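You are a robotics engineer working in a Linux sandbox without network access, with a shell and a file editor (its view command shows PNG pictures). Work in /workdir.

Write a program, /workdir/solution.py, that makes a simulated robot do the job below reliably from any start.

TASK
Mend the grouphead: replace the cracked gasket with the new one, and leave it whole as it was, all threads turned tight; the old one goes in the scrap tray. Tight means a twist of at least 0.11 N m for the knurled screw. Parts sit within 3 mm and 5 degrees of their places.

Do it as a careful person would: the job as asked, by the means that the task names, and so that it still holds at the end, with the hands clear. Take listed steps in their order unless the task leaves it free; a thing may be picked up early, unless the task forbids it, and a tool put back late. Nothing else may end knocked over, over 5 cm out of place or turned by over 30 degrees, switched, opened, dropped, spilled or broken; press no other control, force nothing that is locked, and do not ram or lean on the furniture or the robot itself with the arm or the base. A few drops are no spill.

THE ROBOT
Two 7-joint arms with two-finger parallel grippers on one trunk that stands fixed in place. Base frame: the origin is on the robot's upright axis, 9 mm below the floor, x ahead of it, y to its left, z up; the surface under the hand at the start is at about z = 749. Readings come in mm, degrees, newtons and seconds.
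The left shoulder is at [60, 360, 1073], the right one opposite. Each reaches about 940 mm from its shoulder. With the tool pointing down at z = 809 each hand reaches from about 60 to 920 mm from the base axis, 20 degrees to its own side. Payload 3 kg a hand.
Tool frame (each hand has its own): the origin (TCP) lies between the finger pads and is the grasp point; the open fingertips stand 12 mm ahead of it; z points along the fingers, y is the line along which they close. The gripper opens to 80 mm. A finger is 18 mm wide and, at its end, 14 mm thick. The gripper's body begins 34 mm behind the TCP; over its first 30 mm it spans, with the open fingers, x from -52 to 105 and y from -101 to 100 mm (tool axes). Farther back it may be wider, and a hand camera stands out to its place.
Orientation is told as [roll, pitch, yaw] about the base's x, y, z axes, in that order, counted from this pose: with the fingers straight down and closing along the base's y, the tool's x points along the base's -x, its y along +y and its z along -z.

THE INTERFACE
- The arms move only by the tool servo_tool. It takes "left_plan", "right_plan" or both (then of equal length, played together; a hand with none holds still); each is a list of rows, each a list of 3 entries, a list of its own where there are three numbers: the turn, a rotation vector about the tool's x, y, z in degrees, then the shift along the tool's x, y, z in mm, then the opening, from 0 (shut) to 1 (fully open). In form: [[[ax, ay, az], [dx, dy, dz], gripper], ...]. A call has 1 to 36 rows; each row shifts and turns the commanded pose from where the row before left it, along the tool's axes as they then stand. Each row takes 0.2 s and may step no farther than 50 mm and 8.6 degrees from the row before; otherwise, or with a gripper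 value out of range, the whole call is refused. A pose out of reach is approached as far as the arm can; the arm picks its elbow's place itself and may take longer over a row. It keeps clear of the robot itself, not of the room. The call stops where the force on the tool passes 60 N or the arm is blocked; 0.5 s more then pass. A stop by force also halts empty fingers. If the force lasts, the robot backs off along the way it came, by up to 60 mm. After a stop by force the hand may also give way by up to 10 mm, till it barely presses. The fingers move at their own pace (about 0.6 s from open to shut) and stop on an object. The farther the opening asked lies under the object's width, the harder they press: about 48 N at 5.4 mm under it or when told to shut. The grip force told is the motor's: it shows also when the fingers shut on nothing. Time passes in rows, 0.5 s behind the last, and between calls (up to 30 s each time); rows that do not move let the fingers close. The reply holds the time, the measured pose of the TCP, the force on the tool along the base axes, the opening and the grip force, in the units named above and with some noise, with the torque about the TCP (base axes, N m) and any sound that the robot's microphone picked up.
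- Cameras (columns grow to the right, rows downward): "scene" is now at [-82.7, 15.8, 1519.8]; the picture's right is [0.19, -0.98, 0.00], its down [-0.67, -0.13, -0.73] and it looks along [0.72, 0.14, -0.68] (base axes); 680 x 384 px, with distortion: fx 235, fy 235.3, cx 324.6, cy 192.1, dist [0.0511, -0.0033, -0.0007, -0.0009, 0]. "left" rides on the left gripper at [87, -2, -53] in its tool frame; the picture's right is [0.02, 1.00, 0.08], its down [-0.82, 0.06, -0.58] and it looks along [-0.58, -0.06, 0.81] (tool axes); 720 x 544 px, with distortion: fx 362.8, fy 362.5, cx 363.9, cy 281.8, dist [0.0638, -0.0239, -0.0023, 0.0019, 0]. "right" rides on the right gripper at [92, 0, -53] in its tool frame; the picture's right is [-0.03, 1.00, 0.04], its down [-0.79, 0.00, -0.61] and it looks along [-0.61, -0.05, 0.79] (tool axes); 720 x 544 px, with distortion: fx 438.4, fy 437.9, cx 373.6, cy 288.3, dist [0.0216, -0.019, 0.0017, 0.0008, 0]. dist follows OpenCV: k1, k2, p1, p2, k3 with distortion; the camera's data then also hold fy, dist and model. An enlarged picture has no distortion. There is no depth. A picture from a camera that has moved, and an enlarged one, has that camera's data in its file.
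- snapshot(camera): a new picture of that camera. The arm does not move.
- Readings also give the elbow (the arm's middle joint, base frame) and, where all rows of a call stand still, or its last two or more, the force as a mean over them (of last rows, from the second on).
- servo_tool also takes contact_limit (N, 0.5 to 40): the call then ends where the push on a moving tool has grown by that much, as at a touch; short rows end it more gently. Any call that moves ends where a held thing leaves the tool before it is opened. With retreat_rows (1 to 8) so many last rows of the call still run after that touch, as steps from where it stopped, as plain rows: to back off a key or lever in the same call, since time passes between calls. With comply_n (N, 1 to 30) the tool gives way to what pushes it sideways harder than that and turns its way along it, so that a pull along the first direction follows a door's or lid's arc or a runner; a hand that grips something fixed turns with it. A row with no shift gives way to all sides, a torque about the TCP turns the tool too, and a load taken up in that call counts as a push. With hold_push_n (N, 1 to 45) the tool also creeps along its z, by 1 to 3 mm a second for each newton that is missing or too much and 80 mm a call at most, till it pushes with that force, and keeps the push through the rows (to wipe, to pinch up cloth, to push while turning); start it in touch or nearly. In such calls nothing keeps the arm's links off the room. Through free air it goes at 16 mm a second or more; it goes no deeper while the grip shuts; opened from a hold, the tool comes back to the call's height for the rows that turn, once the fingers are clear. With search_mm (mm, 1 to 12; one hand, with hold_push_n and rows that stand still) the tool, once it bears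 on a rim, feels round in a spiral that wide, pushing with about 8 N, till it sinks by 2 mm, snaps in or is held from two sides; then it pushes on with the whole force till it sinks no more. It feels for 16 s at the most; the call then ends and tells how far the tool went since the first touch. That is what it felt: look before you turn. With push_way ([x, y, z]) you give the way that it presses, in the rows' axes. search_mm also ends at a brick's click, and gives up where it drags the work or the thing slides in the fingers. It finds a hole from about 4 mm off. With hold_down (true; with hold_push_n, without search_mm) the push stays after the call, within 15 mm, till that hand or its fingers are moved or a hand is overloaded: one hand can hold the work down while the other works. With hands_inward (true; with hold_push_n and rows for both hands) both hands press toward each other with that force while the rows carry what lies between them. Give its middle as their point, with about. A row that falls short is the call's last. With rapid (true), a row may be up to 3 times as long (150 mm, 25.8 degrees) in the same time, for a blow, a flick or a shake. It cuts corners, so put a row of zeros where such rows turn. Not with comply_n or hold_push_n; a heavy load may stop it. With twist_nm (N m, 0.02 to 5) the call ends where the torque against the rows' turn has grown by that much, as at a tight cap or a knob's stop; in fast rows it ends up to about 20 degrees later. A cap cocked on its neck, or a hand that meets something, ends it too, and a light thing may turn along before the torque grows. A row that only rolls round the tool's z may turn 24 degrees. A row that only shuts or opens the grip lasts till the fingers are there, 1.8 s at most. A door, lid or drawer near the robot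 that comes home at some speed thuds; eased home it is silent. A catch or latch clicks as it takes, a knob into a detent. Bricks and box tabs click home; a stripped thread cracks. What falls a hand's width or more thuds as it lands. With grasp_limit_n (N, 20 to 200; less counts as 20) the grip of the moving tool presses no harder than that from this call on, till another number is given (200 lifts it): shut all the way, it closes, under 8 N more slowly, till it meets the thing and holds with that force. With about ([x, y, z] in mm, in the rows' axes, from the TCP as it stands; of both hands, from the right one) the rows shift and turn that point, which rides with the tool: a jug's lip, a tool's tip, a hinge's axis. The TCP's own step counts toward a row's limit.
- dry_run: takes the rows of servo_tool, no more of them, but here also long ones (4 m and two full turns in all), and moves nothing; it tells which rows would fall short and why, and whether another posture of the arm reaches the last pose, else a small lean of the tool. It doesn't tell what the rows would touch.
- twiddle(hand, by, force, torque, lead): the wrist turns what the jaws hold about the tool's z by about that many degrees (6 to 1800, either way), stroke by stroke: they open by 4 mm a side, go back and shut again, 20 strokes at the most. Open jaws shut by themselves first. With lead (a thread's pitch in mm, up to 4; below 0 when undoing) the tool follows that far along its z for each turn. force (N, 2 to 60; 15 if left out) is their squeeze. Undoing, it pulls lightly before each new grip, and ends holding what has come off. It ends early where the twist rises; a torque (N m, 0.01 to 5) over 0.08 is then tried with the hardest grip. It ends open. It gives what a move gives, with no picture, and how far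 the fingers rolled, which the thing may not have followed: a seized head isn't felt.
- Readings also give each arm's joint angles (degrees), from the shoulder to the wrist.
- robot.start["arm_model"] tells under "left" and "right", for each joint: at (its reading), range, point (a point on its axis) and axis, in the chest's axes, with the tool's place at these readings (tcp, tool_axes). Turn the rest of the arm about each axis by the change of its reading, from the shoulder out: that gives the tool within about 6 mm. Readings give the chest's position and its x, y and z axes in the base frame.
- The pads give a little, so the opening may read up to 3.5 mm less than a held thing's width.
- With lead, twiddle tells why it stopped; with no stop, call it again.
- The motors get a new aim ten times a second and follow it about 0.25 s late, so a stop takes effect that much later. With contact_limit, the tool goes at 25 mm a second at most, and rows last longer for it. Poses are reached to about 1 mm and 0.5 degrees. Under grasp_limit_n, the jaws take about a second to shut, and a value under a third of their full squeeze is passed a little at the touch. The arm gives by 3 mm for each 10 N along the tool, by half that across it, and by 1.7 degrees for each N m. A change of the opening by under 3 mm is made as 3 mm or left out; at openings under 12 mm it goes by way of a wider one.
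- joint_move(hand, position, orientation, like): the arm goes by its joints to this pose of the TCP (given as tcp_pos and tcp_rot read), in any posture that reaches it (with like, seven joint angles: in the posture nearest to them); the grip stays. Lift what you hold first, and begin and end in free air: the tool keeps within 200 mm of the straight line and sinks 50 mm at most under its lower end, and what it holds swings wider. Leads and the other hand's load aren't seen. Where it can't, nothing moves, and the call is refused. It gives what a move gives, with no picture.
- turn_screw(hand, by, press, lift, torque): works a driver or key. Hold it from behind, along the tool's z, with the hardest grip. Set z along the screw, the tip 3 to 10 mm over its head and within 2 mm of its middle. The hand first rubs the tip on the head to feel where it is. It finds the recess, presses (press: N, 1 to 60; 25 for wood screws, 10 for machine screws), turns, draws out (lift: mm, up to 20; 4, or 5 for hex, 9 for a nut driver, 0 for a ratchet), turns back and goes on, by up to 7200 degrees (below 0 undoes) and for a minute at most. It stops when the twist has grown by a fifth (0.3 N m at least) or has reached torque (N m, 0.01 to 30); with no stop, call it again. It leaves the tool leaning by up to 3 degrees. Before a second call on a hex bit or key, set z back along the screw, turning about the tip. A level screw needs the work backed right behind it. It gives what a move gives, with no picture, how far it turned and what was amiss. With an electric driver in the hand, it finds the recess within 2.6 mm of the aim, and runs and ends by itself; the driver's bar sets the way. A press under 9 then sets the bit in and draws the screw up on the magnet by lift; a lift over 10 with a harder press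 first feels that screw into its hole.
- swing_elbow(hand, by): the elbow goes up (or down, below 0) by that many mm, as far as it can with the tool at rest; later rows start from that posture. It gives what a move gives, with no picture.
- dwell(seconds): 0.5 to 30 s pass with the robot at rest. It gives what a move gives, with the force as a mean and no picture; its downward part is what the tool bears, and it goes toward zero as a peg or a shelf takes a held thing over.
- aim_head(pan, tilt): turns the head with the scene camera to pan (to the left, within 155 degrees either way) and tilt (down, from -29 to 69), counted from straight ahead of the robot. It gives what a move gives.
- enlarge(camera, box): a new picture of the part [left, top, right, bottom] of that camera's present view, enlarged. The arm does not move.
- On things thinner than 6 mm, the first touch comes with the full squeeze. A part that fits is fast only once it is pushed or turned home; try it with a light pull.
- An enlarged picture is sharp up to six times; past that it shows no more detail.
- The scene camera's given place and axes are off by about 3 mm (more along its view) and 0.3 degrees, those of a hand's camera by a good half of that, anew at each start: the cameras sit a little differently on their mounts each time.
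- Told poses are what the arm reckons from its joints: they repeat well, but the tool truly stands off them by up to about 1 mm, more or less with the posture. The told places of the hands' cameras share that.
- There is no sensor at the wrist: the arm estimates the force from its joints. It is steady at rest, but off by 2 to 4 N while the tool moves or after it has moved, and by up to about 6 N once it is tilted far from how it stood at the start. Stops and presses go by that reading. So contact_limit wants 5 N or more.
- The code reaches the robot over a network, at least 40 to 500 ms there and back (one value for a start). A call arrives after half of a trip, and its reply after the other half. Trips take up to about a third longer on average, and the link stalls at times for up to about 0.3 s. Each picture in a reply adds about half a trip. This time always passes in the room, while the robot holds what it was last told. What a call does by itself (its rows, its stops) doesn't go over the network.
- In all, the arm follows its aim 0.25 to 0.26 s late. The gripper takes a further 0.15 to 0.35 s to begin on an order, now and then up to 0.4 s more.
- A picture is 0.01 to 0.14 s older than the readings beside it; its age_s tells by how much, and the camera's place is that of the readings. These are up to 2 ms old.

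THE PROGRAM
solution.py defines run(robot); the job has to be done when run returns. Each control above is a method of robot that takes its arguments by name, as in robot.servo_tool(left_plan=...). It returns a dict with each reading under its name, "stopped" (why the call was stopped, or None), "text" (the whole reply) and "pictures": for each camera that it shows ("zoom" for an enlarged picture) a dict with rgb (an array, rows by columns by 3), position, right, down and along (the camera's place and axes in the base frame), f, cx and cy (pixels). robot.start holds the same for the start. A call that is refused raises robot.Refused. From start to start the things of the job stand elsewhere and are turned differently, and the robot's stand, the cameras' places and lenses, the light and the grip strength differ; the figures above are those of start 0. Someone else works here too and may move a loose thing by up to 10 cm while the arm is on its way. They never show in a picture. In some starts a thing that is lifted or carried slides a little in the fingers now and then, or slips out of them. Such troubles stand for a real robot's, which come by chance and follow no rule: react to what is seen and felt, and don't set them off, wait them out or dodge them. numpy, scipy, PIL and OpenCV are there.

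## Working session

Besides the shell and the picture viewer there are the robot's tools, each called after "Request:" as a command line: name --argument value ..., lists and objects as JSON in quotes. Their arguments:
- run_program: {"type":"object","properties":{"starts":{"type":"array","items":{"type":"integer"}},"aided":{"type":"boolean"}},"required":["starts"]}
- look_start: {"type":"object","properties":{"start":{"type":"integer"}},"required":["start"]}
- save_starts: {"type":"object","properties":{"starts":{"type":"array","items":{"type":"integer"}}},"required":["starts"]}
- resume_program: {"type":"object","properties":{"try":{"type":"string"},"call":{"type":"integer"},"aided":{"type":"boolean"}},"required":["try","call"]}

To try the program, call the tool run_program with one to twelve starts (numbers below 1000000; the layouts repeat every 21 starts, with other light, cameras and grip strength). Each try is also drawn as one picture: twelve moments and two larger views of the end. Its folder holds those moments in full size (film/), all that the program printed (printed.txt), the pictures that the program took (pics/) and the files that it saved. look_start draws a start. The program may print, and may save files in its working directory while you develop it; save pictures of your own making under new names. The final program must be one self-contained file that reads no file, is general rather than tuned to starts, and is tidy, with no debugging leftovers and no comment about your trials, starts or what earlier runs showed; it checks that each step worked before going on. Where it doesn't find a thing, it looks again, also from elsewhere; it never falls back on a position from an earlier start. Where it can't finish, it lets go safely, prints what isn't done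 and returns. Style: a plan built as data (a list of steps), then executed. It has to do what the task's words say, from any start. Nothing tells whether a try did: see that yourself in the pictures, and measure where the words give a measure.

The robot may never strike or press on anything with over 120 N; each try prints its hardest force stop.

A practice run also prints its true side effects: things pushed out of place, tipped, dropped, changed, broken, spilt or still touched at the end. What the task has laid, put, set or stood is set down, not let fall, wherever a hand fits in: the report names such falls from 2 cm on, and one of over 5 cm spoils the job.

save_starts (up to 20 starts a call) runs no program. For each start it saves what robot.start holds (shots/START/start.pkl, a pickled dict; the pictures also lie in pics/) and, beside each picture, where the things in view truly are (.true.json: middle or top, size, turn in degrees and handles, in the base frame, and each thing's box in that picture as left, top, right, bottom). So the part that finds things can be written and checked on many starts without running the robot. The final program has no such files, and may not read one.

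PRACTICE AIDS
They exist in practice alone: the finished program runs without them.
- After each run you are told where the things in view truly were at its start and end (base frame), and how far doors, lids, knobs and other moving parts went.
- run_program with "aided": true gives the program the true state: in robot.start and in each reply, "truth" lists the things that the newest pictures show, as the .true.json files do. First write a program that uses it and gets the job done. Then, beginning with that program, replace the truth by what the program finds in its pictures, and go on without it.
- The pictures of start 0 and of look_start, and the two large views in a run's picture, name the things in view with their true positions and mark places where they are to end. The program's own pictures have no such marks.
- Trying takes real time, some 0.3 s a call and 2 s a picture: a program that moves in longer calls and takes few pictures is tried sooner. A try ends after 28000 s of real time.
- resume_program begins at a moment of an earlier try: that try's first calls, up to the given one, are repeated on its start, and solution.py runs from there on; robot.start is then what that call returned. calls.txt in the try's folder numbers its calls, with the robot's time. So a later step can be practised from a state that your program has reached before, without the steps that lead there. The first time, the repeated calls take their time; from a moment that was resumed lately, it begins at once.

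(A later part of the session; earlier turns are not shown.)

View /tmp/m.png

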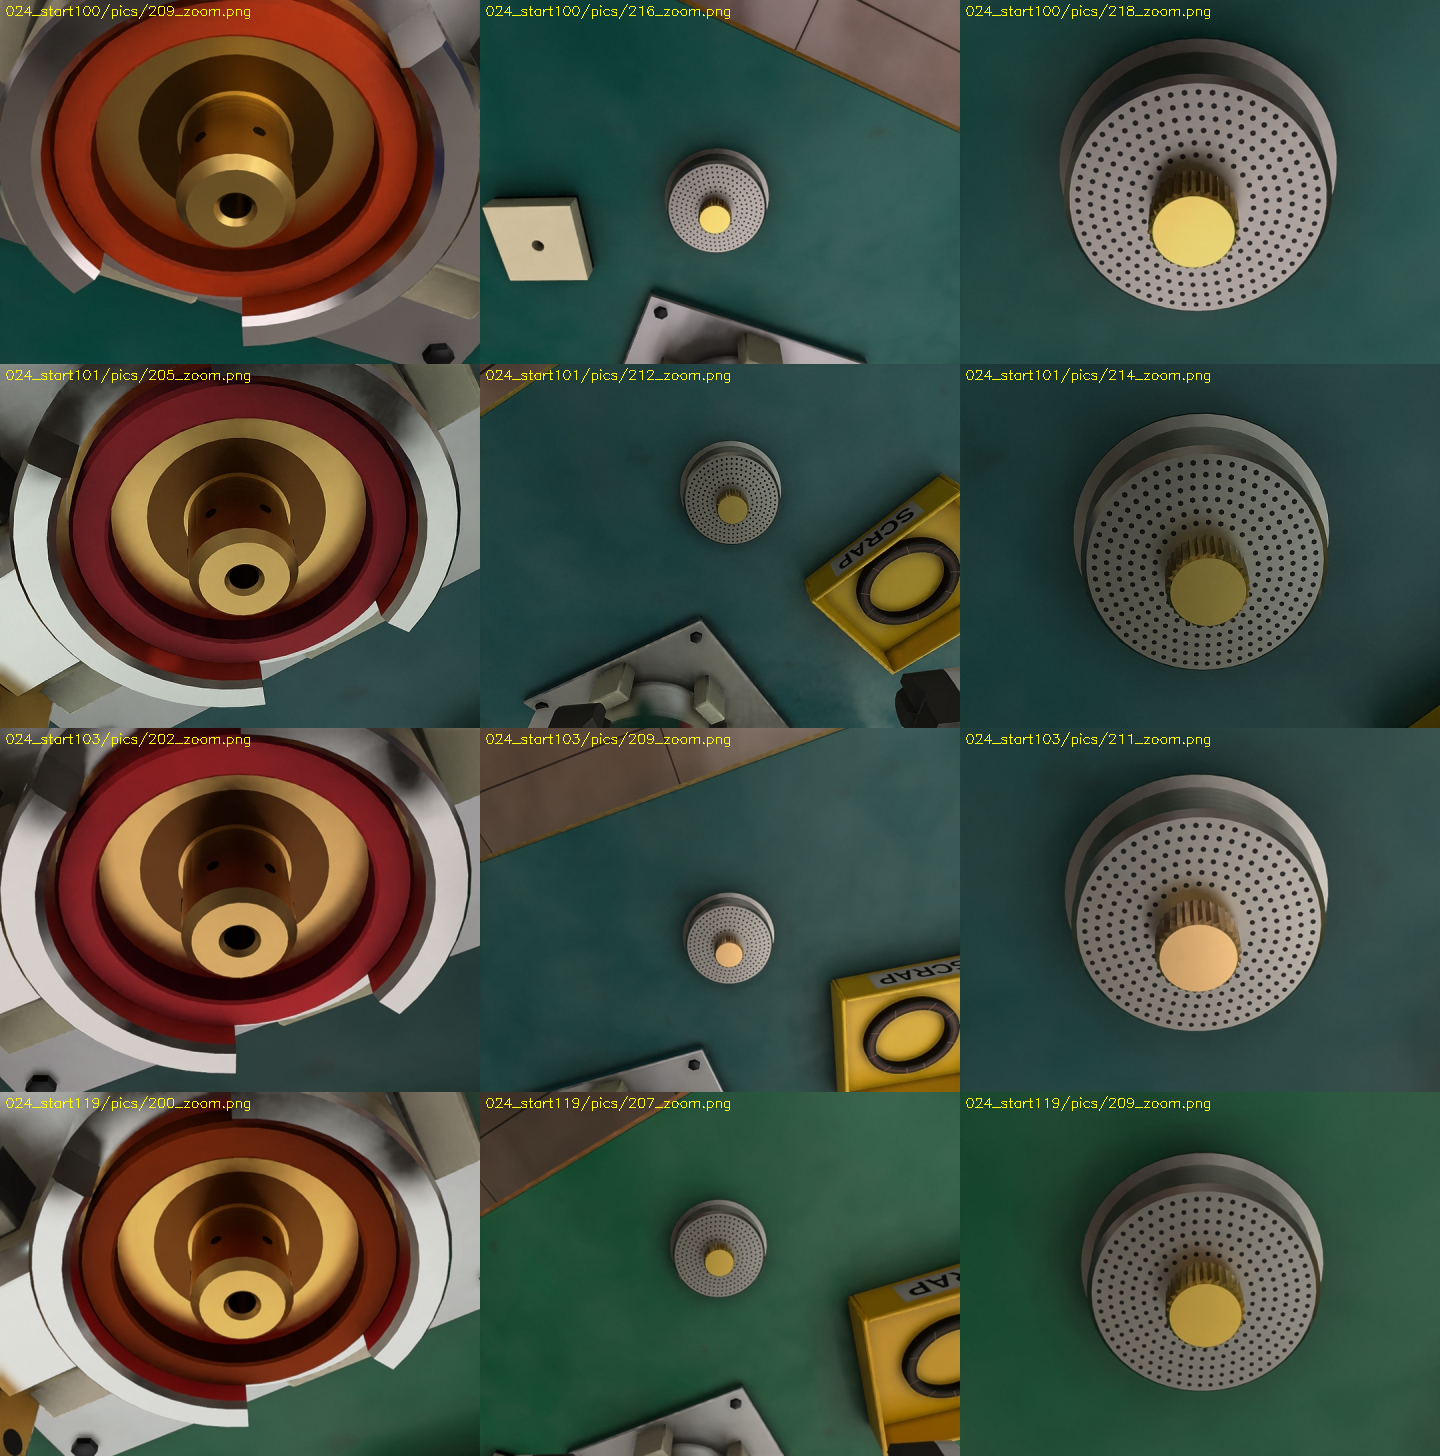

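```bash
cd /workdir && wc -l src/*.py && cat src/10_base.py
```

```text
  189 src/10_base.py
  271 src/20_vision.py
  130 src/30_arm.py
  484 src/40_job.py
 1074 total
"""Replace the cracked gasket of an espresso grouphead.

The knurled screw is undone and left standing in the group screen, so that both come off and go back together.
The gaskets are taken by their wall, at one of the two notches in the grouphead's rim. Where one hand cannot reach
both ends of a way, the gasket is laid on the bench between the hands. Lengths are mm, angles degrees, forces N.
"""
from dataclasses import dataclass

import cv2
import numpy as np
from scipy import ndimage, optimize, sparse, spatial
from scipy.spatial.transform import Rotation

# The robot.
SIDE = {"left": 1, "right": -1}
SHOULDER = np.array([60.0, 360.0, 1073.0])
ARM_SPAN, WRIST_BEHIND, WRIST_ASIDE = 718.0, 207.0, 88.0
WRIST_RANGE = (-195.0, 105.0)
PARK = np.array([400.0, 520.0, 1030.0])
FINGERS_DOWN = np.diag([-1.0, 1.0, -1.0])
TIP, FINGER_THICK, FULL_OPEN = 12.4, 14.2, 80.0
UP = np.array([0.0, 0.0, 1.0])
HAND_BODY = np.array([[x, y, -31.0] for x in np.linspace(-52, 105, 10) for y in np.linspace(-101, 101, 13)
                      if x < 55 or abs(y) < 70])
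LOAD = np.array([[x, y, TIP + 4] for x in range(-39, 40, 13) for y in range(-39, 40, 13) if np.hypot(x, y) < 42])

# The bench: the part of it that is searched, and the scrap tray.
WORK_MIDDLE, WORK_HALF, BENCH_GUESS = np.array([740.0, 0.0]), np.array([250.0, 580.0]), 745.0
TRAY_HEIGHT, TRAY_WALL, TRAY_FLOOR = 27.0, 4.0, 4.0

# The grouphead's proportions. Its actual size is measured as a factor on them; heights count from the bench.
PERFORATION_RADII = 11.5 + 2.6 * np.arange(6)
SCREEN_TOP, SCREEN_HEIGHT, SCREEN_RADIUS = 72.0, 15.2, 27.8
HEAD_RADIUS, HEAD_HEIGHT, THREAD_LENGTH, THREAD_PITCH = 9.0, 10.0, 7.3, 1.0
POST_TOP, POST_RADIUS, POST_FACE, BORE_RADIUS = 70.0, 11.0, 9.0, 2.7
SEAT, BODY_RADIUS, NECK_LENGTH = 48.2, 46.0, 70.0
PLATE_TOP, PLATE_HALF, CLAMP_TOP, CLAMP_RADIUS = 8.0, 87.0, 36.0, 66.0
GASKET_OUTER, GASKET_INNER, GASKET_HEIGHT = 36.3, 28.6, 8.6
GASKET_MIDDLE = (GASKET_OUTER + GASKET_INNER) / 2

# The way of working.
TRAVEL, SCREEN_GRIP, TWIST_AIM, TWIST_LEAST = 125.0, 1.5, 0.23, 0.15
WALL_OPENING, SEAT_OPENING, WALL_GAP = 24.0, 12.0, 2.3
LEANS = (0.0, 8.0, 16.0, 24.0, 32.0)
NUDGES = [np.zeros(3)] + [radius * np.array([np.cos(angle), np.sin(angle), 0.0])
                          for radius in (1.3, 2.6) for angle in np.radians([0, 180, 60, 240, 120, 300])]


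class Failure(Exception):
    """A step cannot be completed."""


# ---------------------------------------------------------------- geometry

def at(xy, z):
    return np.array([xy[0], xy[1], z], float)


def heading(angle):
    a = np.radians(angle)
    return np.stack([np.cos(a), np.sin(a), np.zeros_like(a)], -1)


def bearing(v):
    return float(np.degrees(np.arctan2(v[1], v[0])))


def wrap(angle, period=360.0):
    return (angle + period / 2) % period - period / 2


def apart(a, b):
    """Distance seen from above."""
    return float(np.hypot(a[0] - b[0], a[1] - b[1]))


def tool_axes(rpy):
    return Rotation.from_euler("xyz", rpy, degrees=True).as_matrix() @ FINGERS_DOWN


def upright(yaw):
    return np.array([0.0, 0.0, yaw])


def disc(radius):
    size = 2 * int(round(radius)) + 1
    return cv2.getStructuringElement(cv2.MORPH_ELLIPSE, (size, size))


@dataclass
class Round:
    """Where a round part is: a point on its axis, and the axis."""
    middle: np.ndarray
    normal: np.ndarray

    @property
    def tilt(self):
        return float(np.degrees(np.arccos(min(1.0, self.normal[2]))))

    def spokes(self, angles):
        level = heading(np.asarray(angles, float))
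        spokes = level - (level @ self.normal)[..., None] * self.normal
        return spokes / np.linalg.norm(spokes, axis=-1, keepdims=True)


@dataclass
class Tray:
    middle: np.ndarray
    bearing: float
    width: float

    def room_at(self, point):
        """How far inside the nearest wall the point lies."""
        return self.width / 2 - TRAY_WALL - np.abs(heading(self.bearing + np.array([0, 90])) @ (point - self.middle)).max()


class Grid:
    """A level raster: rows run along the base's x, columns along its y."""

    def __init__(self, middle, half, cell):
        self.cell, self.z = cell, middle[2]
        count = np.round(np.broadcast_to(half, 2) / cell).astype(int)
        self.corner = np.asarray(middle[:2], float) - count * cell
        self.shape = tuple(2 * count + 1)

    def point(self, index):
        xy = self.corner + np.asarray(index, float) * self.cell
        return np.concatenate([xy, np.full(xy.shape[:-1] + (1,), self.z)], -1)

    def points(self):
        return self.point(np.moveaxis(np.indices(self.shape), 0, -1))

    def index(self, points):
        ij = np.round((np.asarray(points)[..., :2] - self.corner) / self.cell).astype(int)
        return tuple(np.moveaxis(np.clip(ij, 0, np.array(self.shape) - 1), -1, 0))

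    def peaks(self, score, least, spacing, count):
        """The points of the highest scores that lie well apart, the best first."""
        score, points, found = np.array(score, float), self.points(), []
        while len(found) < count and score.max() > least:
            found.append(points.reshape(-1, 3)[score.argmax()])
            score[np.linalg.norm(points - found[-1], axis=-1) < spacing] = -np.inf
        return found


class View:
    """A picture with its camera; mount_error is a shift and a turn of the camera in its own axes."""

    def __init__(self, picture, mount_error=np.zeros(6)):
        self.picture = picture
        self.rgb = np.asarray(picture["rgb"])
        told = np.array([picture["right"], picture["down"], picture["along"]], float).T
        self.position = np.asarray(picture["position"], float) + told @ mount_error[:3]
        self.axes = told @ Rotation.from_rotvec(mount_error[3:], degrees=True).as_matrix()
        self.focal = np.array([picture["f"], picture.get("fy", picture["f"])], float)
        self.middle = np.array([picture["cx"], picture["cy"]], float)
        self.dist = np.asarray(picture.get("dist", np.zeros(5)), float)

    def distort(self, xy):
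        k1, k2, p1, p2, k3 = self.dist
        x, y = xy[..., 0], xy[..., 1]
        r2 = np.minimum(x * x + y * y, 3.0)
        gain = 1 + r2 * (k1 + r2 * (k2 + r2 * k3))
        return np.stack([x * gain + 2 * p1 * x * y + p2 * (r2 + 2 * x * x),
                         y * gain + 2 * p2 * x * y + p1 * (r2 + 2 * y * y)], -1)

    def project(self, points):
        local = (np.asarray(points) - self.position) @ self.axes
        return self.distort(local[..., :2] / np.maximum(local[..., 2:], 1.0)) * self.focal + self.middle

    def rays(self, pixels):
        seen = (np.asarray(pixels, float) - self.middle) / self.focal
        xy = seen
        for _ in range(5 if self.dist.any() else 0):
            xy = xy + seen - self.distort(xy)
        return np.concatenate([xy, np.ones_like(xy[..., :1])], -1) @ self.axes.T

    def sees(self, points):
        pixels = self.project(points)
        return np.all((pixels >= 1) & (pixels <= np.array(self.rgb.shape[1::-1]) - 2), -1)

    def sample(self, points, image=None):
        """The picture's values (or those of an image made from it) at a two-dimensional array of points."""
        image = self.rgb if image is None else image
        pixels = np.clip(self.project(points), -1e4, 1e4).astype(np.float32)
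        return cv2.remap(np.asarray(image, np.float32), pixels[..., 0], pixels[..., 1], cv2.INTER_LINEAR,
                         borderMode=cv2.BORDER_REPLICATE)
```

```bash
cd /workdir && cat src/20_vision.py
```

```text
# ---------------------------------------------------------------- finding things in pictures

def channels(view):
    return np.moveaxis(cv2.GaussianBlur(view.rgb.astype(np.float32), (0, 0), 0.8), -1, 0)


def redness(view):
    r, g, b = channels(view)
    return np.clip((r - 2 * g + b) / (r + g + b + 30) / 0.3, -0.6, 1.0)


def darkness(view):
    return -np.log(np.minimum(channels(view).max(0), 130) + 20) / 0.6


def yellowness(view):
    r, g, b = channels(view)
    return (np.minimum(r, 1.3 * g) - b) / (r + g + b + 30)


def mat_mask(view, middle):
    """The pixels that show the bench's mat, whose tint is the commonest one around the given point."""
    r, g, b = channels(view)
    tint = np.log((0.7 * g + 0.3 * b + 15) / (r + 15))
    points = Grid(middle, (170, 400), 5.0).points()
    seen = view.sees(points)
    usual_tint, usual_light = (np.median(view.sample(points, image)[seen]) for image in (tint, g))
    return (tint > 0.06 + 0.35 * usual_tint) & (g > 0.35 * usual_light)


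def largest_blob(mask):
    labels, count = ndimage.label(mask)
    return labels == 1 + np.argmax(np.bincount(labels.ravel())[1:]) if count else np.zeros(mask.shape, bool)


def filled_hull(mask):
    hull = np.zeros(mask.shape, np.uint8)
    if mask.any():
        cv2.fillConvexPoly(hull, cv2.convexHull(cv2.findNonZero(mask.astype(np.uint8))), 1)
    return hull


def axis_distance(view, pixels, part, lifts=0.0):
    """How far from the part's axis the pixels lie, on planes that are lifted along that axis."""
    rays = view.rays(pixels)
    lifts = np.broadcast_to(lifts, len(rays))[:, None]
    depth = ((part.middle - view.position) @ part.normal + lifts) / (rays @ part.normal)[:, None]
    return np.linalg.norm(view.position + rays * depth - part.middle - lifts * part.normal, axis=1)


def at_height(view, point, z):
    """The point, moved along the camera's line of sight to a known height."""
    return view.position + (point - view.position) * (z - view.position[2]) / (point[2] - view.position[2])


def fit_round(view, pixels, radii, guess, lifts=0.0, slack=0.3):
    """The pose of a round part from pixels on circles round its axis, and their misfits."""
    across = guess.spokes([0, 90])

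    def pose(v):
        normal = guess.normal + v[3:] @ across / 30
        return Round(guess.middle + v[:3], normal / np.linalg.norm(normal))

    def misfit(v):
        return np.concatenate([axis_distance(view, pixels, pose(v), lifts) - radii, 0.01 * v])

    fit = optimize.least_squares(misfit, np.zeros(5), loss="cauchy", f_scale=slack, max_nfev=60)
    return pose(fit.x), np.abs(fit.fun[:-5])


def find_perforations(view, guess, search):
    """The pixels of the largest dense field of small dark dots."""
    grid = Grid(guess, search + 30, 0.25)
    light = cv2.GaussianBlur(np.log(view.sample(grid.points(), view.rgb.mean(2)) + 10), (0, 0), 1.9)
    xx, yy, xy = (cv2.Sobel(light, cv2.CV_32F, *order, ksize=3) for order in ((2, 0), (0, 2), (1, 1)))
    mean, spread = (xx + yy) / 2, np.hypot((xx - yy) / 2, xy)
    pit = mean - spread
    index = np.argwhere((mean == ndimage.maximum_filter(mean, 7)) & (pit > 0.06) & (spread < 0.5 * mean))
    dots = grid.point(index)
    if len(dots) < 60:
        return None
    strength = pit[tuple(index.T)]
    near = spatial.cKDTree(dots).query_pairs(4.2, output_type="ndarray")
    near = near[np.abs(np.log(strength[near[:, 0]] / strength[near[:, 1]])) < 0.4]
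    for _ in range(2):
        near = near[(np.bincount(near.ravel(), minlength=len(dots))[near] >= 3).all(1)]
    links = sparse.coo_matrix((np.ones(len(near)), tuple(near.T)), (len(dots),) * 2)
    labels = sparse.csgraph.connected_components(links, directed=False)[1]
    field = dots[labels == np.bincount(labels).argmax()]
    return field if len(field) >= 60 else None


def find_screen(view, guess, size, search=15.0):
    """The screen's top face from its rings of perforations, with their pixels and nominal radii; or None."""
    dots = find_perforations(view, guess, search)
    if dots is None:
        return None
    pixels = view.project(dots)
    hull = spatial.ConvexHull(dots[:, :2]).vertices
    screen = Round(at(cv2.minEnclosingCircle(dots[:, :2].astype(np.float32))[0], guess[2]), UP)
    for slack in (1.0, 0.2):
        screen, _ = fit_round(view, pixels[hull], size * PERFORATION_RADII[-1], screen, slack=slack)
    for _ in range(3):
        seen = axis_distance(view, pixels, screen) / size
        radii = PERFORATION_RADII[np.abs(seen[:, None] - PERFORATION_RADII).argmin(1)]
        screen, misfit = fit_round(view, pixels, size * radii, screen)
    good = misfit < 0.35
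    return (screen, pixels[good], radii[good]) if good.mean() > 0.75 else None


def calibrate(sightings, guess, height_doubt=100.0):
    """The camera's mounting error, the screen's middle and the grouphead's size from several views of the screen."""
    doubt = np.array([2.0, 2.0, 3.0, 0.2, 0.2, 0.2])

    def misfit(v):
        screen = Round(guess + v[6:9], UP)
        parts = [(axis_distance(View(view.picture, v[:6]), pixels, screen) - (1 + v[9] / 100) * radii) / 0.8
                 for view, pixels, radii in sightings]
        return np.concatenate(parts + [v[:6] / doubt, v[8:9] / height_doubt])

    v = optimize.least_squares(misfit, np.zeros(10)).x
    return v[:6], guess + v[6:9], 1 + v[9] / 100


def fit_gasket(view, likeness, guess, size, reach=6.0):
    """Fits a gasket's outline to an image that is high on the gasket. Gives it and the share of outline seen."""
    angles = np.arange(0.0, 360.0, 5.0)
    outward = np.repeat([1.0, -1.0], len(angles))
    radii = size * np.where(outward > 0, GASKET_OUTER, GASKET_INNER)
    gasket, share = guess, 0.0
    for span in (reach, reach, 0.6 * reach, 2.0, 1.5):
        spokes = np.tile(gasket.spokes(angles), (2, 1))
        facing = outward * np.sum(spokes * (view.position - gasket.middle - radii[:, None] * spokes), 1) > 0
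        lifts = np.where(facing, -1, 1) * size * (GASKET_HEIGHT / 2 - 0.3)
        steps = np.arange(-span, span, 0.15)
        lines = (gasket.middle + lifts[:, None] * gasket.normal)[:, None] \
            + (radii[:, None] + outward[:, None] * steps)[..., None] * spokes[:, None]
        fall = -ndimage.gaussian_filter1d(view.sample(lines, likeness), 3.0, axis=1, order=1, mode="nearest") / 0.15
        edge = lines[np.arange(len(lines)), fall.argmax(1)]
        clear = (fall.max(1) > 0.2) & view.sees(edge)
        if clear.sum() < 30:
            return guess, 0.0
        gasket, misfit = fit_round(view, view.project(edge[clear]), radii[clear], gasket, lifts[clear], span / 4)
        share = np.sum(misfit < 0.8) / len(edge)
    return gasket, share


def ring_marks(view, likeness, guess, size, search):
    """The points within search of the guess where the image looks like a gasket lying level, the likeliest first."""
    grid = Grid(guess, np.asarray(search) + 50.0, 2.0)
    points = grid.points()
    ridge = cv2.morphologyEx(view.sample(points, likeness), cv2.MORPH_TOPHAT, disc(6)) * view.sees(points)
    radius = 2.0 * np.hypot(*(np.indices((51, 51)) - 25)) / size
    band, rest = np.abs(radius - GASKET_MIDDLE) < 5, radius < 18
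    score = cv2.filter2D(np.minimum(ridge, 0.8), -1, (band / band.sum() - 0.5 * rest / rest.sum()).astype(np.float32),
                         borderType=cv2.BORDER_CONSTANT)
    score[np.any(np.abs(points - guess)[..., :2] > search, -1)] = 0
    return grid.peaks(score, 0.15, 65.0, 3)


def find_gasket(view, colour, guess, size, search):
    """The best gasket of this colour within search of the guess, or None."""
    likeness = colour(view)
    fits = [fit_gasket(view, likeness, Round(mark, UP), size) for mark in ring_marks(view, likeness, guess, size, search)]
    fits = [fit for fit in fits if fit[1] > 0.55]
    return max(fits, key=lambda fit: fit[1])[0] if fits else None


def find_tray(view, guess, search):
    """The scrap tray, as the yellowest square thing within search of the guess, or None."""
    grid = Grid(guess, np.asarray(search) + 100.0, 2.0)
    points, yellow = grid.points(), yellowness(view)
    levels = [view.sample(points + lift * UP, yellow) * view.sees(points + lift * UP) for lift in (2.0, TRAY_HEIGHT)]
    cores = cv2.erode(cv2.morphologyEx(levels[1].astype(np.float32), cv2.MORPH_CLOSE, disc(8)), disc(14))
    for core in grid.peaks(cores, 0.2, 100.0, 4):
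        strength, distance = cores[grid.index(core)], np.linalg.norm(points - core, axis=-1)
        footprint = np.ones(grid.shape, np.uint8)
        for level in levels:
            mask = ((level > 0.55 * strength) & (distance < 170)).astype(np.uint8)
            labels = ndimage.label(cv2.morphologyEx(mask, cv2.MORPH_CLOSE, disc(8)))[0]
            footprint &= filled_hull(mask * (labels == np.bincount(labels[distance < 45], mask[distance < 45]).argmax()))
        if footprint.sum() > 1500:
            middle, sides, angle = cv2.minAreaRect(np.argwhere(footprint).astype(np.float32))
            if 95 < 2 * min(sides) and 2 * max(sides) < 160 and max(sides) < 1.2 * min(sides):
                return Tray(grid.point(middle), angle, sum(sides))
    return None


def find_post(view, guess, size):
    """The middle of the bare post's top face: an evenly lit brass disc round a dark bore; or None."""
    grid = Grid(guess, 20.0, 0.1)
    light = cv2.GaussianBlur(np.log(view.sample(grid.points()) + 15), (0, 0), 1.5)
    slope = np.linalg.norm(np.hypot(*np.gradient(light, axis=(0, 1))), axis=-1)
    radius = 0.1 * np.hypot(*(np.indices((241, 241)) - 120)) / size
    edge, face, bore = np.abs(radius - POST_FACE) < 0.3, (radius > 4.8) & (radius < POST_FACE - 0.5), radius < BORE_RADIUS
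    score = cv2.filter2D(np.minimum(slope, 0.02), -1, (edge / edge.sum() - 1.5 * face / face.sum()).astype(np.float32))
    score[np.linalg.norm(grid.points() - guess, axis=-1) > 7.0] = -1
    i, j = np.unravel_index(score.argmax(), score.shape)
    patch = light[i - 120:i + 121, j - 120:j + 121, 0]
    return grid.point([i, j]) if score[i, j] > 0 and np.percentile(patch[bore], 25) < np.median(patch[face]) - 0.7 else None


def plate_bearing(view, middle):
    """The bearing of the base plate's straight edges, within 45 degrees of straight ahead."""
    grid = Grid(middle, 140, 0.7)
    points = grid.points()
    r, g, b = np.moveaxis(view.sample(points), -1, 0)
    edges = cv2.Canny(np.uint8(cv2.GaussianBlur(70 * np.log(r / 10 + 1), (0, 0), 1.5)), 15, 30)
    radius = np.linalg.norm(points - middle, axis=-1)
    marks = (points - middle)[(edges > 0) & ndimage.binary_erosion(view.sees(points), iterations=4) & (radius > 65)]
    angles = np.arange(-45.0, 45.0, 0.5)

    def straightness(angle):
        counts = [np.histogram(marks @ heading(angle + turn), np.arange(65, 125, 0.7))[0] for turn in (0, 90, 180, 270)]
        return sum(np.convolve(count, [1, 2, 1]).max() for count in counts)

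    return float(max(angles, key=straightness))


class Bench:
    """What the head camera shows: where the mat is free, and how high things may stand on the rest of it."""

    def __init__(self, view, z):
        self.view, self.z = view, z
        self.grid = Grid(at(WORK_MIDDLE, z), (420, 720), 4.0)
        self.points = self.grid.points()
        mat = mat_mask(view, at(WORK_MIDDLE, z))
        hidden = [view.sample(self.points + lift * UP, mat) < 0.5 for lift in range(0, 120, 4)]
        free = ~hidden[0] & view.sees(self.points)
        top = filled_hull(largest_blob(free))
        self.room = ndimage.distance_transform_edt(ndimage.binary_closing(free) * top) * self.grid.cell
        self.height = 4.0 * np.cumprod(hidden, 0).sum(0) * cv2.erode(top, disc(4))
        self.tray = find_tray(view, at(WORK_MIDDLE, z), WORK_HALF)
        if self.tray:
            self.cap(self.tray.middle, self.tray.width, TRAY_HEIGHT + 3)

    def cap(self, middle, radius, height):
        near = np.linalg.norm((self.points - middle)[..., :2], axis=-1) < radius
        self.height[near] = np.minimum(self.height[near], height)

    def add_fixture(self, axis, yaw, size):
        ahead, aside = ((self.points - axis) @ heading(yaw + turn) / size for turn in (0, 90))
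        self.height[(np.abs(ahead) < PLATE_HALF + 8) & (np.abs(aside) < PLATE_HALF + 8)] = size * PLATE_TOP
        self.height[np.hypot(ahead, aside) < CLAMP_RADIUS] = size * CLAMP_TOP
        self.height[np.hypot(ahead - np.clip(ahead, 0, NECK_LENGTH), aside) < BODY_RADIUS] = size * POST_TOP

    def fixture_marks(self):
        """The middles of the things that are as broad as the grouphead's base plate, the nearest first."""
        things = ndimage.binary_fill_holes(ndimage.binary_closing(self.height > 0, iterations=2))
        depth = ndimage.distance_transform_edt(things) * self.grid.cell
        score = ndimage.gaussian_filter(np.minimum(depth, 0.85 * PLATE_HALF), 3) - 0.3 * self.points[..., 0]
        score[(depth < 0.65 * PLATE_HALF) | np.any(np.abs(self.points[..., :2] - WORK_MIDDLE) > WORK_HALF, -1)] = -np.inf
        return [mark for mark in self.grid.peaks(score, -np.inf, 120.0, 3) if not self.tray or self.tray.room_at(mark) < 0]

    def free_spot(self, wish, arms):
        """A roomy place on the mat near the wished one, within easy reach of these arms."""
        reach = np.min([arm.spare_reach(self.points + TIP * UP) for arm in arms], 0)
        score = 4 * np.minimum(self.room, 85) + 4 * np.minimum(reach, 60) - np.linalg.norm(self.points - wish, axis=-1)
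        score[(self.room < 48) | (reach < 15)] = -np.inf
        if not np.isfinite(score.max()):
            raise Failure("there is no free place on the bench")
        return self.points.reshape(-1, 3)[score.argmax()]

    def lowest(self, poses, outline):
        """For each pose, the lowest height of the TCP at which these points of the hand clear all things."""
        height = self.z + cv2.dilate(self.height, disc(3))
        offsets = [outline @ axes.T for _, axes in poses]
        return np.array([np.max(height[self.grid.index(pos + offset)] - offset[:, 2])
                         for (pos, _), offset in zip(poses, offsets)])
```

```bash
cd /workdir && cat src/30_arm.py && cat debug_tail.py build.sh exp.sh lg.sh dev.py
```

```text
# ---------------------------------------------------------------- the arms

def enlarged(robot, camera, view, points):
    """A new picture of the part of the camera's view that holds these points."""
    size = np.array(view.rgb.shape[1::-1], float)
    pixels = np.clip(view.project(points), 0, size)
    low, high = pixels.min(0), pixels.max(0)
    half = size / 2 * np.clip(((high - low) / size).max(), 1 / 6, 1.0)
    middle = np.clip((low + high) / 2, half, size - half)
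    box = [int(v) for v in (*np.ceil(middle - half), *np.floor(middle + half))]
    return robot.enlarge(camera=camera, box=box)["pictures"]["zoom"]


class Arm:
    """One arm, moved by poses in the base frame, with its gripper and its camera."""

    def __init__(self, robot, name):
        self.robot, self.name, self.side = robot, name, SIDE[name]
        self.shoulder = SHOULDER * [1, self.side, 1]
        self.mount_error = np.zeros(6)
        self.take(robot.dwell(seconds=0.5))
        self.opening = min(self.width, FULL_OPEN)
        self.first_picture = robot.snapshot(camera=name)["pictures"][name]
        self.first_pose = self.pos, self.axes

    def take(self, reply, aim=None):
        """Stores a reply's readings. Rows start from the commanded pose, which is tracked here as the aim."""
        self.stopped = reply["stopped"] or ""
        self.text = reply["text"]
        self.pos = np.array(reply[self.name + "_tcp_pos"], float)
        self.rpy = np.array(reply[self.name + "_tcp_rot"], float)
        self.axes = tool_axes(self.rpy)
        self.width = float(reply[self.name + "_width"])
        self.force = np.array(reply[self.name + "_wrist_force"], float)
        self.twist = float(reply[self.name + "_moment"][2])
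        self.wrist = float(reply[self.name + "_joint angles"][6])
        if aim is None or self.stopped or np.linalg.norm(aim[0] - self.pos) > 3.0:
            self.aim_pos, self.aim_axes = self.pos, self.axes
        else:
            lag = Rotation.from_matrix(aim[1].T @ self.axes).as_rotvec()
            share = 1.0 if np.degrees(np.linalg.norm(lag)) > 2.0 else 0.3
            self.aim_pos = aim[0] + share * (self.pos - aim[0])
            self.aim_axes = aim[1] @ Rotation.from_rotvec(share * lag).as_matrix()
        return reply

    def spare_reach(self, pos, rpy=(0, 0, 0)):
        along = tool_axes(rpy)[:, 2]
        offset = np.asarray(pos) - WRIST_BEHIND * along - self.shoulder
        axial = offset @ along
        radial = np.linalg.norm(offset - axial[..., None] * along, axis=-1)
        return ARM_SPAN - np.hypot(axial, radial - WRIST_ASIDE)

    def within_reach(self, pos, rpy=(0, 0, 0), spare=12.0):
        """The point, drawn toward the shoulder as far as needed."""
        pos = np.array(pos, float)
        while self.spare_reach(pos, rpy) < spare:
            pos -= 2.0 * heading(bearing(pos - self.shoulder))
        return pos

    def wrist_for(self, pos, yaw):
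        middle = np.mean(WRIST_RANGE)
        return middle + wrap(self.side * (yaw - bearing(pos - self.shoulder)) - middle)

    def can_turn_to(self, pos, yaw):
        return WRIST_RANGE[0] <= self.wrist_for(pos, yaw) <= WRIST_RANGE[1]

    def yaw_for(self, pos, wrist):
        return bearing(pos - self.shoulder) + self.side * wrist

    def play(self, rows, aim=None, **options):
        return self.take(self.robot.servo_tool(**{self.name + "_plan": rows}, **options), aim)

    def way_to(self, pos, rpy, step):
        """Poses along the straight line to this one, turning the way that the wrist allows."""
        start, pos = self.aim_pos, np.asarray(pos, float)
        first = Rotation.from_matrix(self.aim_axes @ FINGERS_DOWN).as_euler("xyz", degrees=True)
        near = self.yaw_for(start, self.wrist)
        first[2] = near + wrap(first[2] - near)
        last = first if rpy is None else np.array([rpy[0], rpy[1], self.yaw_for(pos, self.wrist_for(pos, rpy[2]))])
        count = int(max(np.linalg.norm(pos - start) / step, np.abs(last - first).sum() / 7.0)) + 1
        way = [(start + t * (pos - start), first + t * (last - first)) for t in np.arange(1, count + 1) / count]
        spare = min(self.spare_reach(start, first), self.spare_reach(pos, last), 10.0) - 1.0
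        return [(self.within_reach(*pose, spare), tool_axes(pose[1])) for pose in way]

    def follow(self, way, touch=None):
        """False if the move was stopped; with touch, that force stops it."""
        for part in (way[i:i + 36] for i in range(0, len(way), 36)):
            rows, (pos, axes) = [], (self.aim_pos, self.aim_axes)
            for next_pos, next_axes in part:
                rows.append([Rotation.from_matrix(axes.T @ next_axes).as_rotvec(degrees=True).tolist(),
                             (axes.T @ (next_pos - pos)).tolist(), self.opening / FULL_OPEN])
                pos, axes = next_pos, next_axes
            self.play(rows, part[-1], **({"contact_limit": touch} if touch else {}))
            if self.stopped:
                return False
        return True

    def go(self, pos, rpy=None, step=40.0, touch=None):
        return self.follow(self.way_to(pos, rpy, step), touch)

    def feel(self, pos, rpy, force=6.0):
        """Creeps toward the pose. True if something was touched on the way."""
        return not self.go(pos, rpy, 1.5, force)

    def grip(self, opening, force=200):
        self.opening = min(opening, FULL_OPEN)
        rows = [[[0, 0, 0], [0, 0, 0], self.opening / FULL_OPEN]] * 2
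        self.play(rows, (self.aim_pos, self.aim_axes), grasp_limit_n=force)
        return self.width

    def rise(self, z):
        if self.pos[2] < z - 2:
            self.go(self.within_reach(at(self.aim_pos, z), self.rpy, 0.0), step=25.0)

    def park(self):
        if np.linalg.norm(self.pos - PARK * [1, self.side, 1]) > 10:
            self.rise(PARK[2] - 100)
            self.go(PARK * [1, self.side, 1], upright(0.0))

    def look(self, middle=None, radius=50.0):
        """A picture from the hand, enlarged to a level disc if one is given."""
        if middle is None:
            return View(self.robot.snapshot(camera=self.name)["pictures"][self.name], self.mount_error)
        now = View(self.first_picture, self.mount_error)
        turned = self.axes @ self.first_pose[1].T
        now.position, now.axes = self.pos + turned @ (now.position - self.first_pose[0]), turned @ now.axes
        rim = middle + radius * heading(np.arange(0.0, 360.0, 30.0))
        return View(enlarged(self.robot, self.name, now, rim), self.mount_error)




_run = run
def run(robot):
    import sys, traceback
    np.set_printoptions(precision=2, suppress=True, linewidth=200)
    log = open('log.txt', 'w'); joints = open('joints.txt', 'w')
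    class Tee:
        def __init__(s, o): s.o = o
        def write(s, t):
            if t.startswith(('Stopped', 'Done: clear')): s.o.write(t[:110] + '\n')
            log.write(t); log.flush()
        def flush(s): s.o.flush()
    class P:
        Refused = robot.Refused
        start = robot.start
        n = 0
        def __getattr__(s, name):
            f = getattr(robot, name)
            def g(**k):
                r = f(**k); P.n += 1
                st = '>'.join(x.name for x in traceback.extract_stack()[:-1] if x.filename.endswith('solution.py') and x.name not in ('run', 'play', 'follow', '<listcomp>'))
                h = k.get('hand') or ('left' if 'left_plan' in k else 'right' if 'right_plan' in k else None)
                t = '%d t%.0f %s %s ' % (P.n, r.get('time', -1), st, name if name != 'servo_tool' else '')
                if h: t += '%s %s %s w%.1f F%s M%.2f %s %s' % (h[0], r[h + '_tcp_pos'], r[h + '_tcp_rot'], r[h + '_width'], r[h + '_wrist_force'], r[h + '_moment'][2], 'e%.0f ' % r[h + '_elbow'][2] + (r['stopped'] or '').replace('the force on the tool changed by as much as was asked','TOUCH').split('; the commanded')[0], {a: b for a, b in r.items() if 'sound' in a or 'heard' in a} or '')
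                t += ' '.join(l[:160] for l in r.get('text', '').split('\n') if not l.startswith(('time', 'left_', 'right_', 'chest', 'head', 'stopped', 'pic', 'left joints', 'right joints')) and name not in ('snapshot', 'enlarge'))
                log.write(t + '\n'); log.flush()
                if h: print(P.n, h, r[h + '_joint angles'], r[h + '_elbow'], file=joints, flush=True)
                return r
            return g
    o = sys.stdout; sys.stdout = Tee(o)
    try: _run(P())
    finally: sys.stdout = o
#!/bin/sh
cd /workdir; cat src/*.py > solution.py; [ "$1" = final ] || cat debug_tail.py >> solution.py; python3 -c "import ast;ast.parse(open('solution.py').read())"; python3 -m pyflakes solution.py 2>/dev/null; wc -l solution.py
#!/bin/sh
# experiment: library + given run() from stdin
cd /workdir; cat src/*.py > solution.py; cat >> solution.py; cat debug_tail.py >> solution.py
#!/bin/sh
# lg.sh RUN from to
awk -v a=$2 -v b=$3 '{ if ($2 ~ /^t-?[0-9]/) n=$1; if (n>=a && n<=b) print }' runs/$1/log.txt | grep -v '>park>' | grep -v 'survey.*\(aim_head\|snapshot\)' | sed 's/^\([0-9]* t[-0-9]*\) [a-z_]*>/\1 /; s/>go  / /; s/, /,/g; s/stopped in row/row/; s/ (\(left\|right\) hand)//' | cut -c1-${4:-200}
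import glob,json,cv2,numpy as np
for f in sorted(glob.glob('/workdir/src/*.py')): exec(compile(open(f).read(),f,'exec'))
from mont import mont
def L(f,err=np.zeros(6)):
    p=json.load(open(f.replace('.png','.json'))); p['rgb']=cv2.imread(f)[:,:,::-1].copy(); return View(p,err)
def Z(run): return sorted(glob.glob(f'/workdir/runs/{run}/pics/*zoom.png'))
DS=[2,5,6,8,9,10,11,12,13,14,17]
def TR(s): return json.load(open(f'/workdir/runs/019_start{s}/truth.json'))
import re
def PIC(run,call):
    "file of the picture taken in this call of the log"
    calls=[int(l.split()[0]) for l in open(f'/workdir/runs/{run}/log.txt') if re.match(r'\d+ t-1 ',l)]
    fs=[f for f in sorted(glob.glob(f'/workdir/runs/{run}/pics/*.png'),key=lambda f:int(f.split('/')[-1].split('_')[0]))][-len(calls):]
    return fs[calls.index(call)]
def MEAS(run):
    l=[l for l in open(f'/workdir/runs/{run}/log.txt') if l.startswith('measured')][0]
    v=[float(x) for x in re.findall(r'-?\d+\.?\d*(?:e-?\d+)?',l)]
    return np.array(v[:3]),v[3],v[4],np.array(v[5:11])
np.set_printoptions(precision=2,suppress=True,linewidth=200)
```

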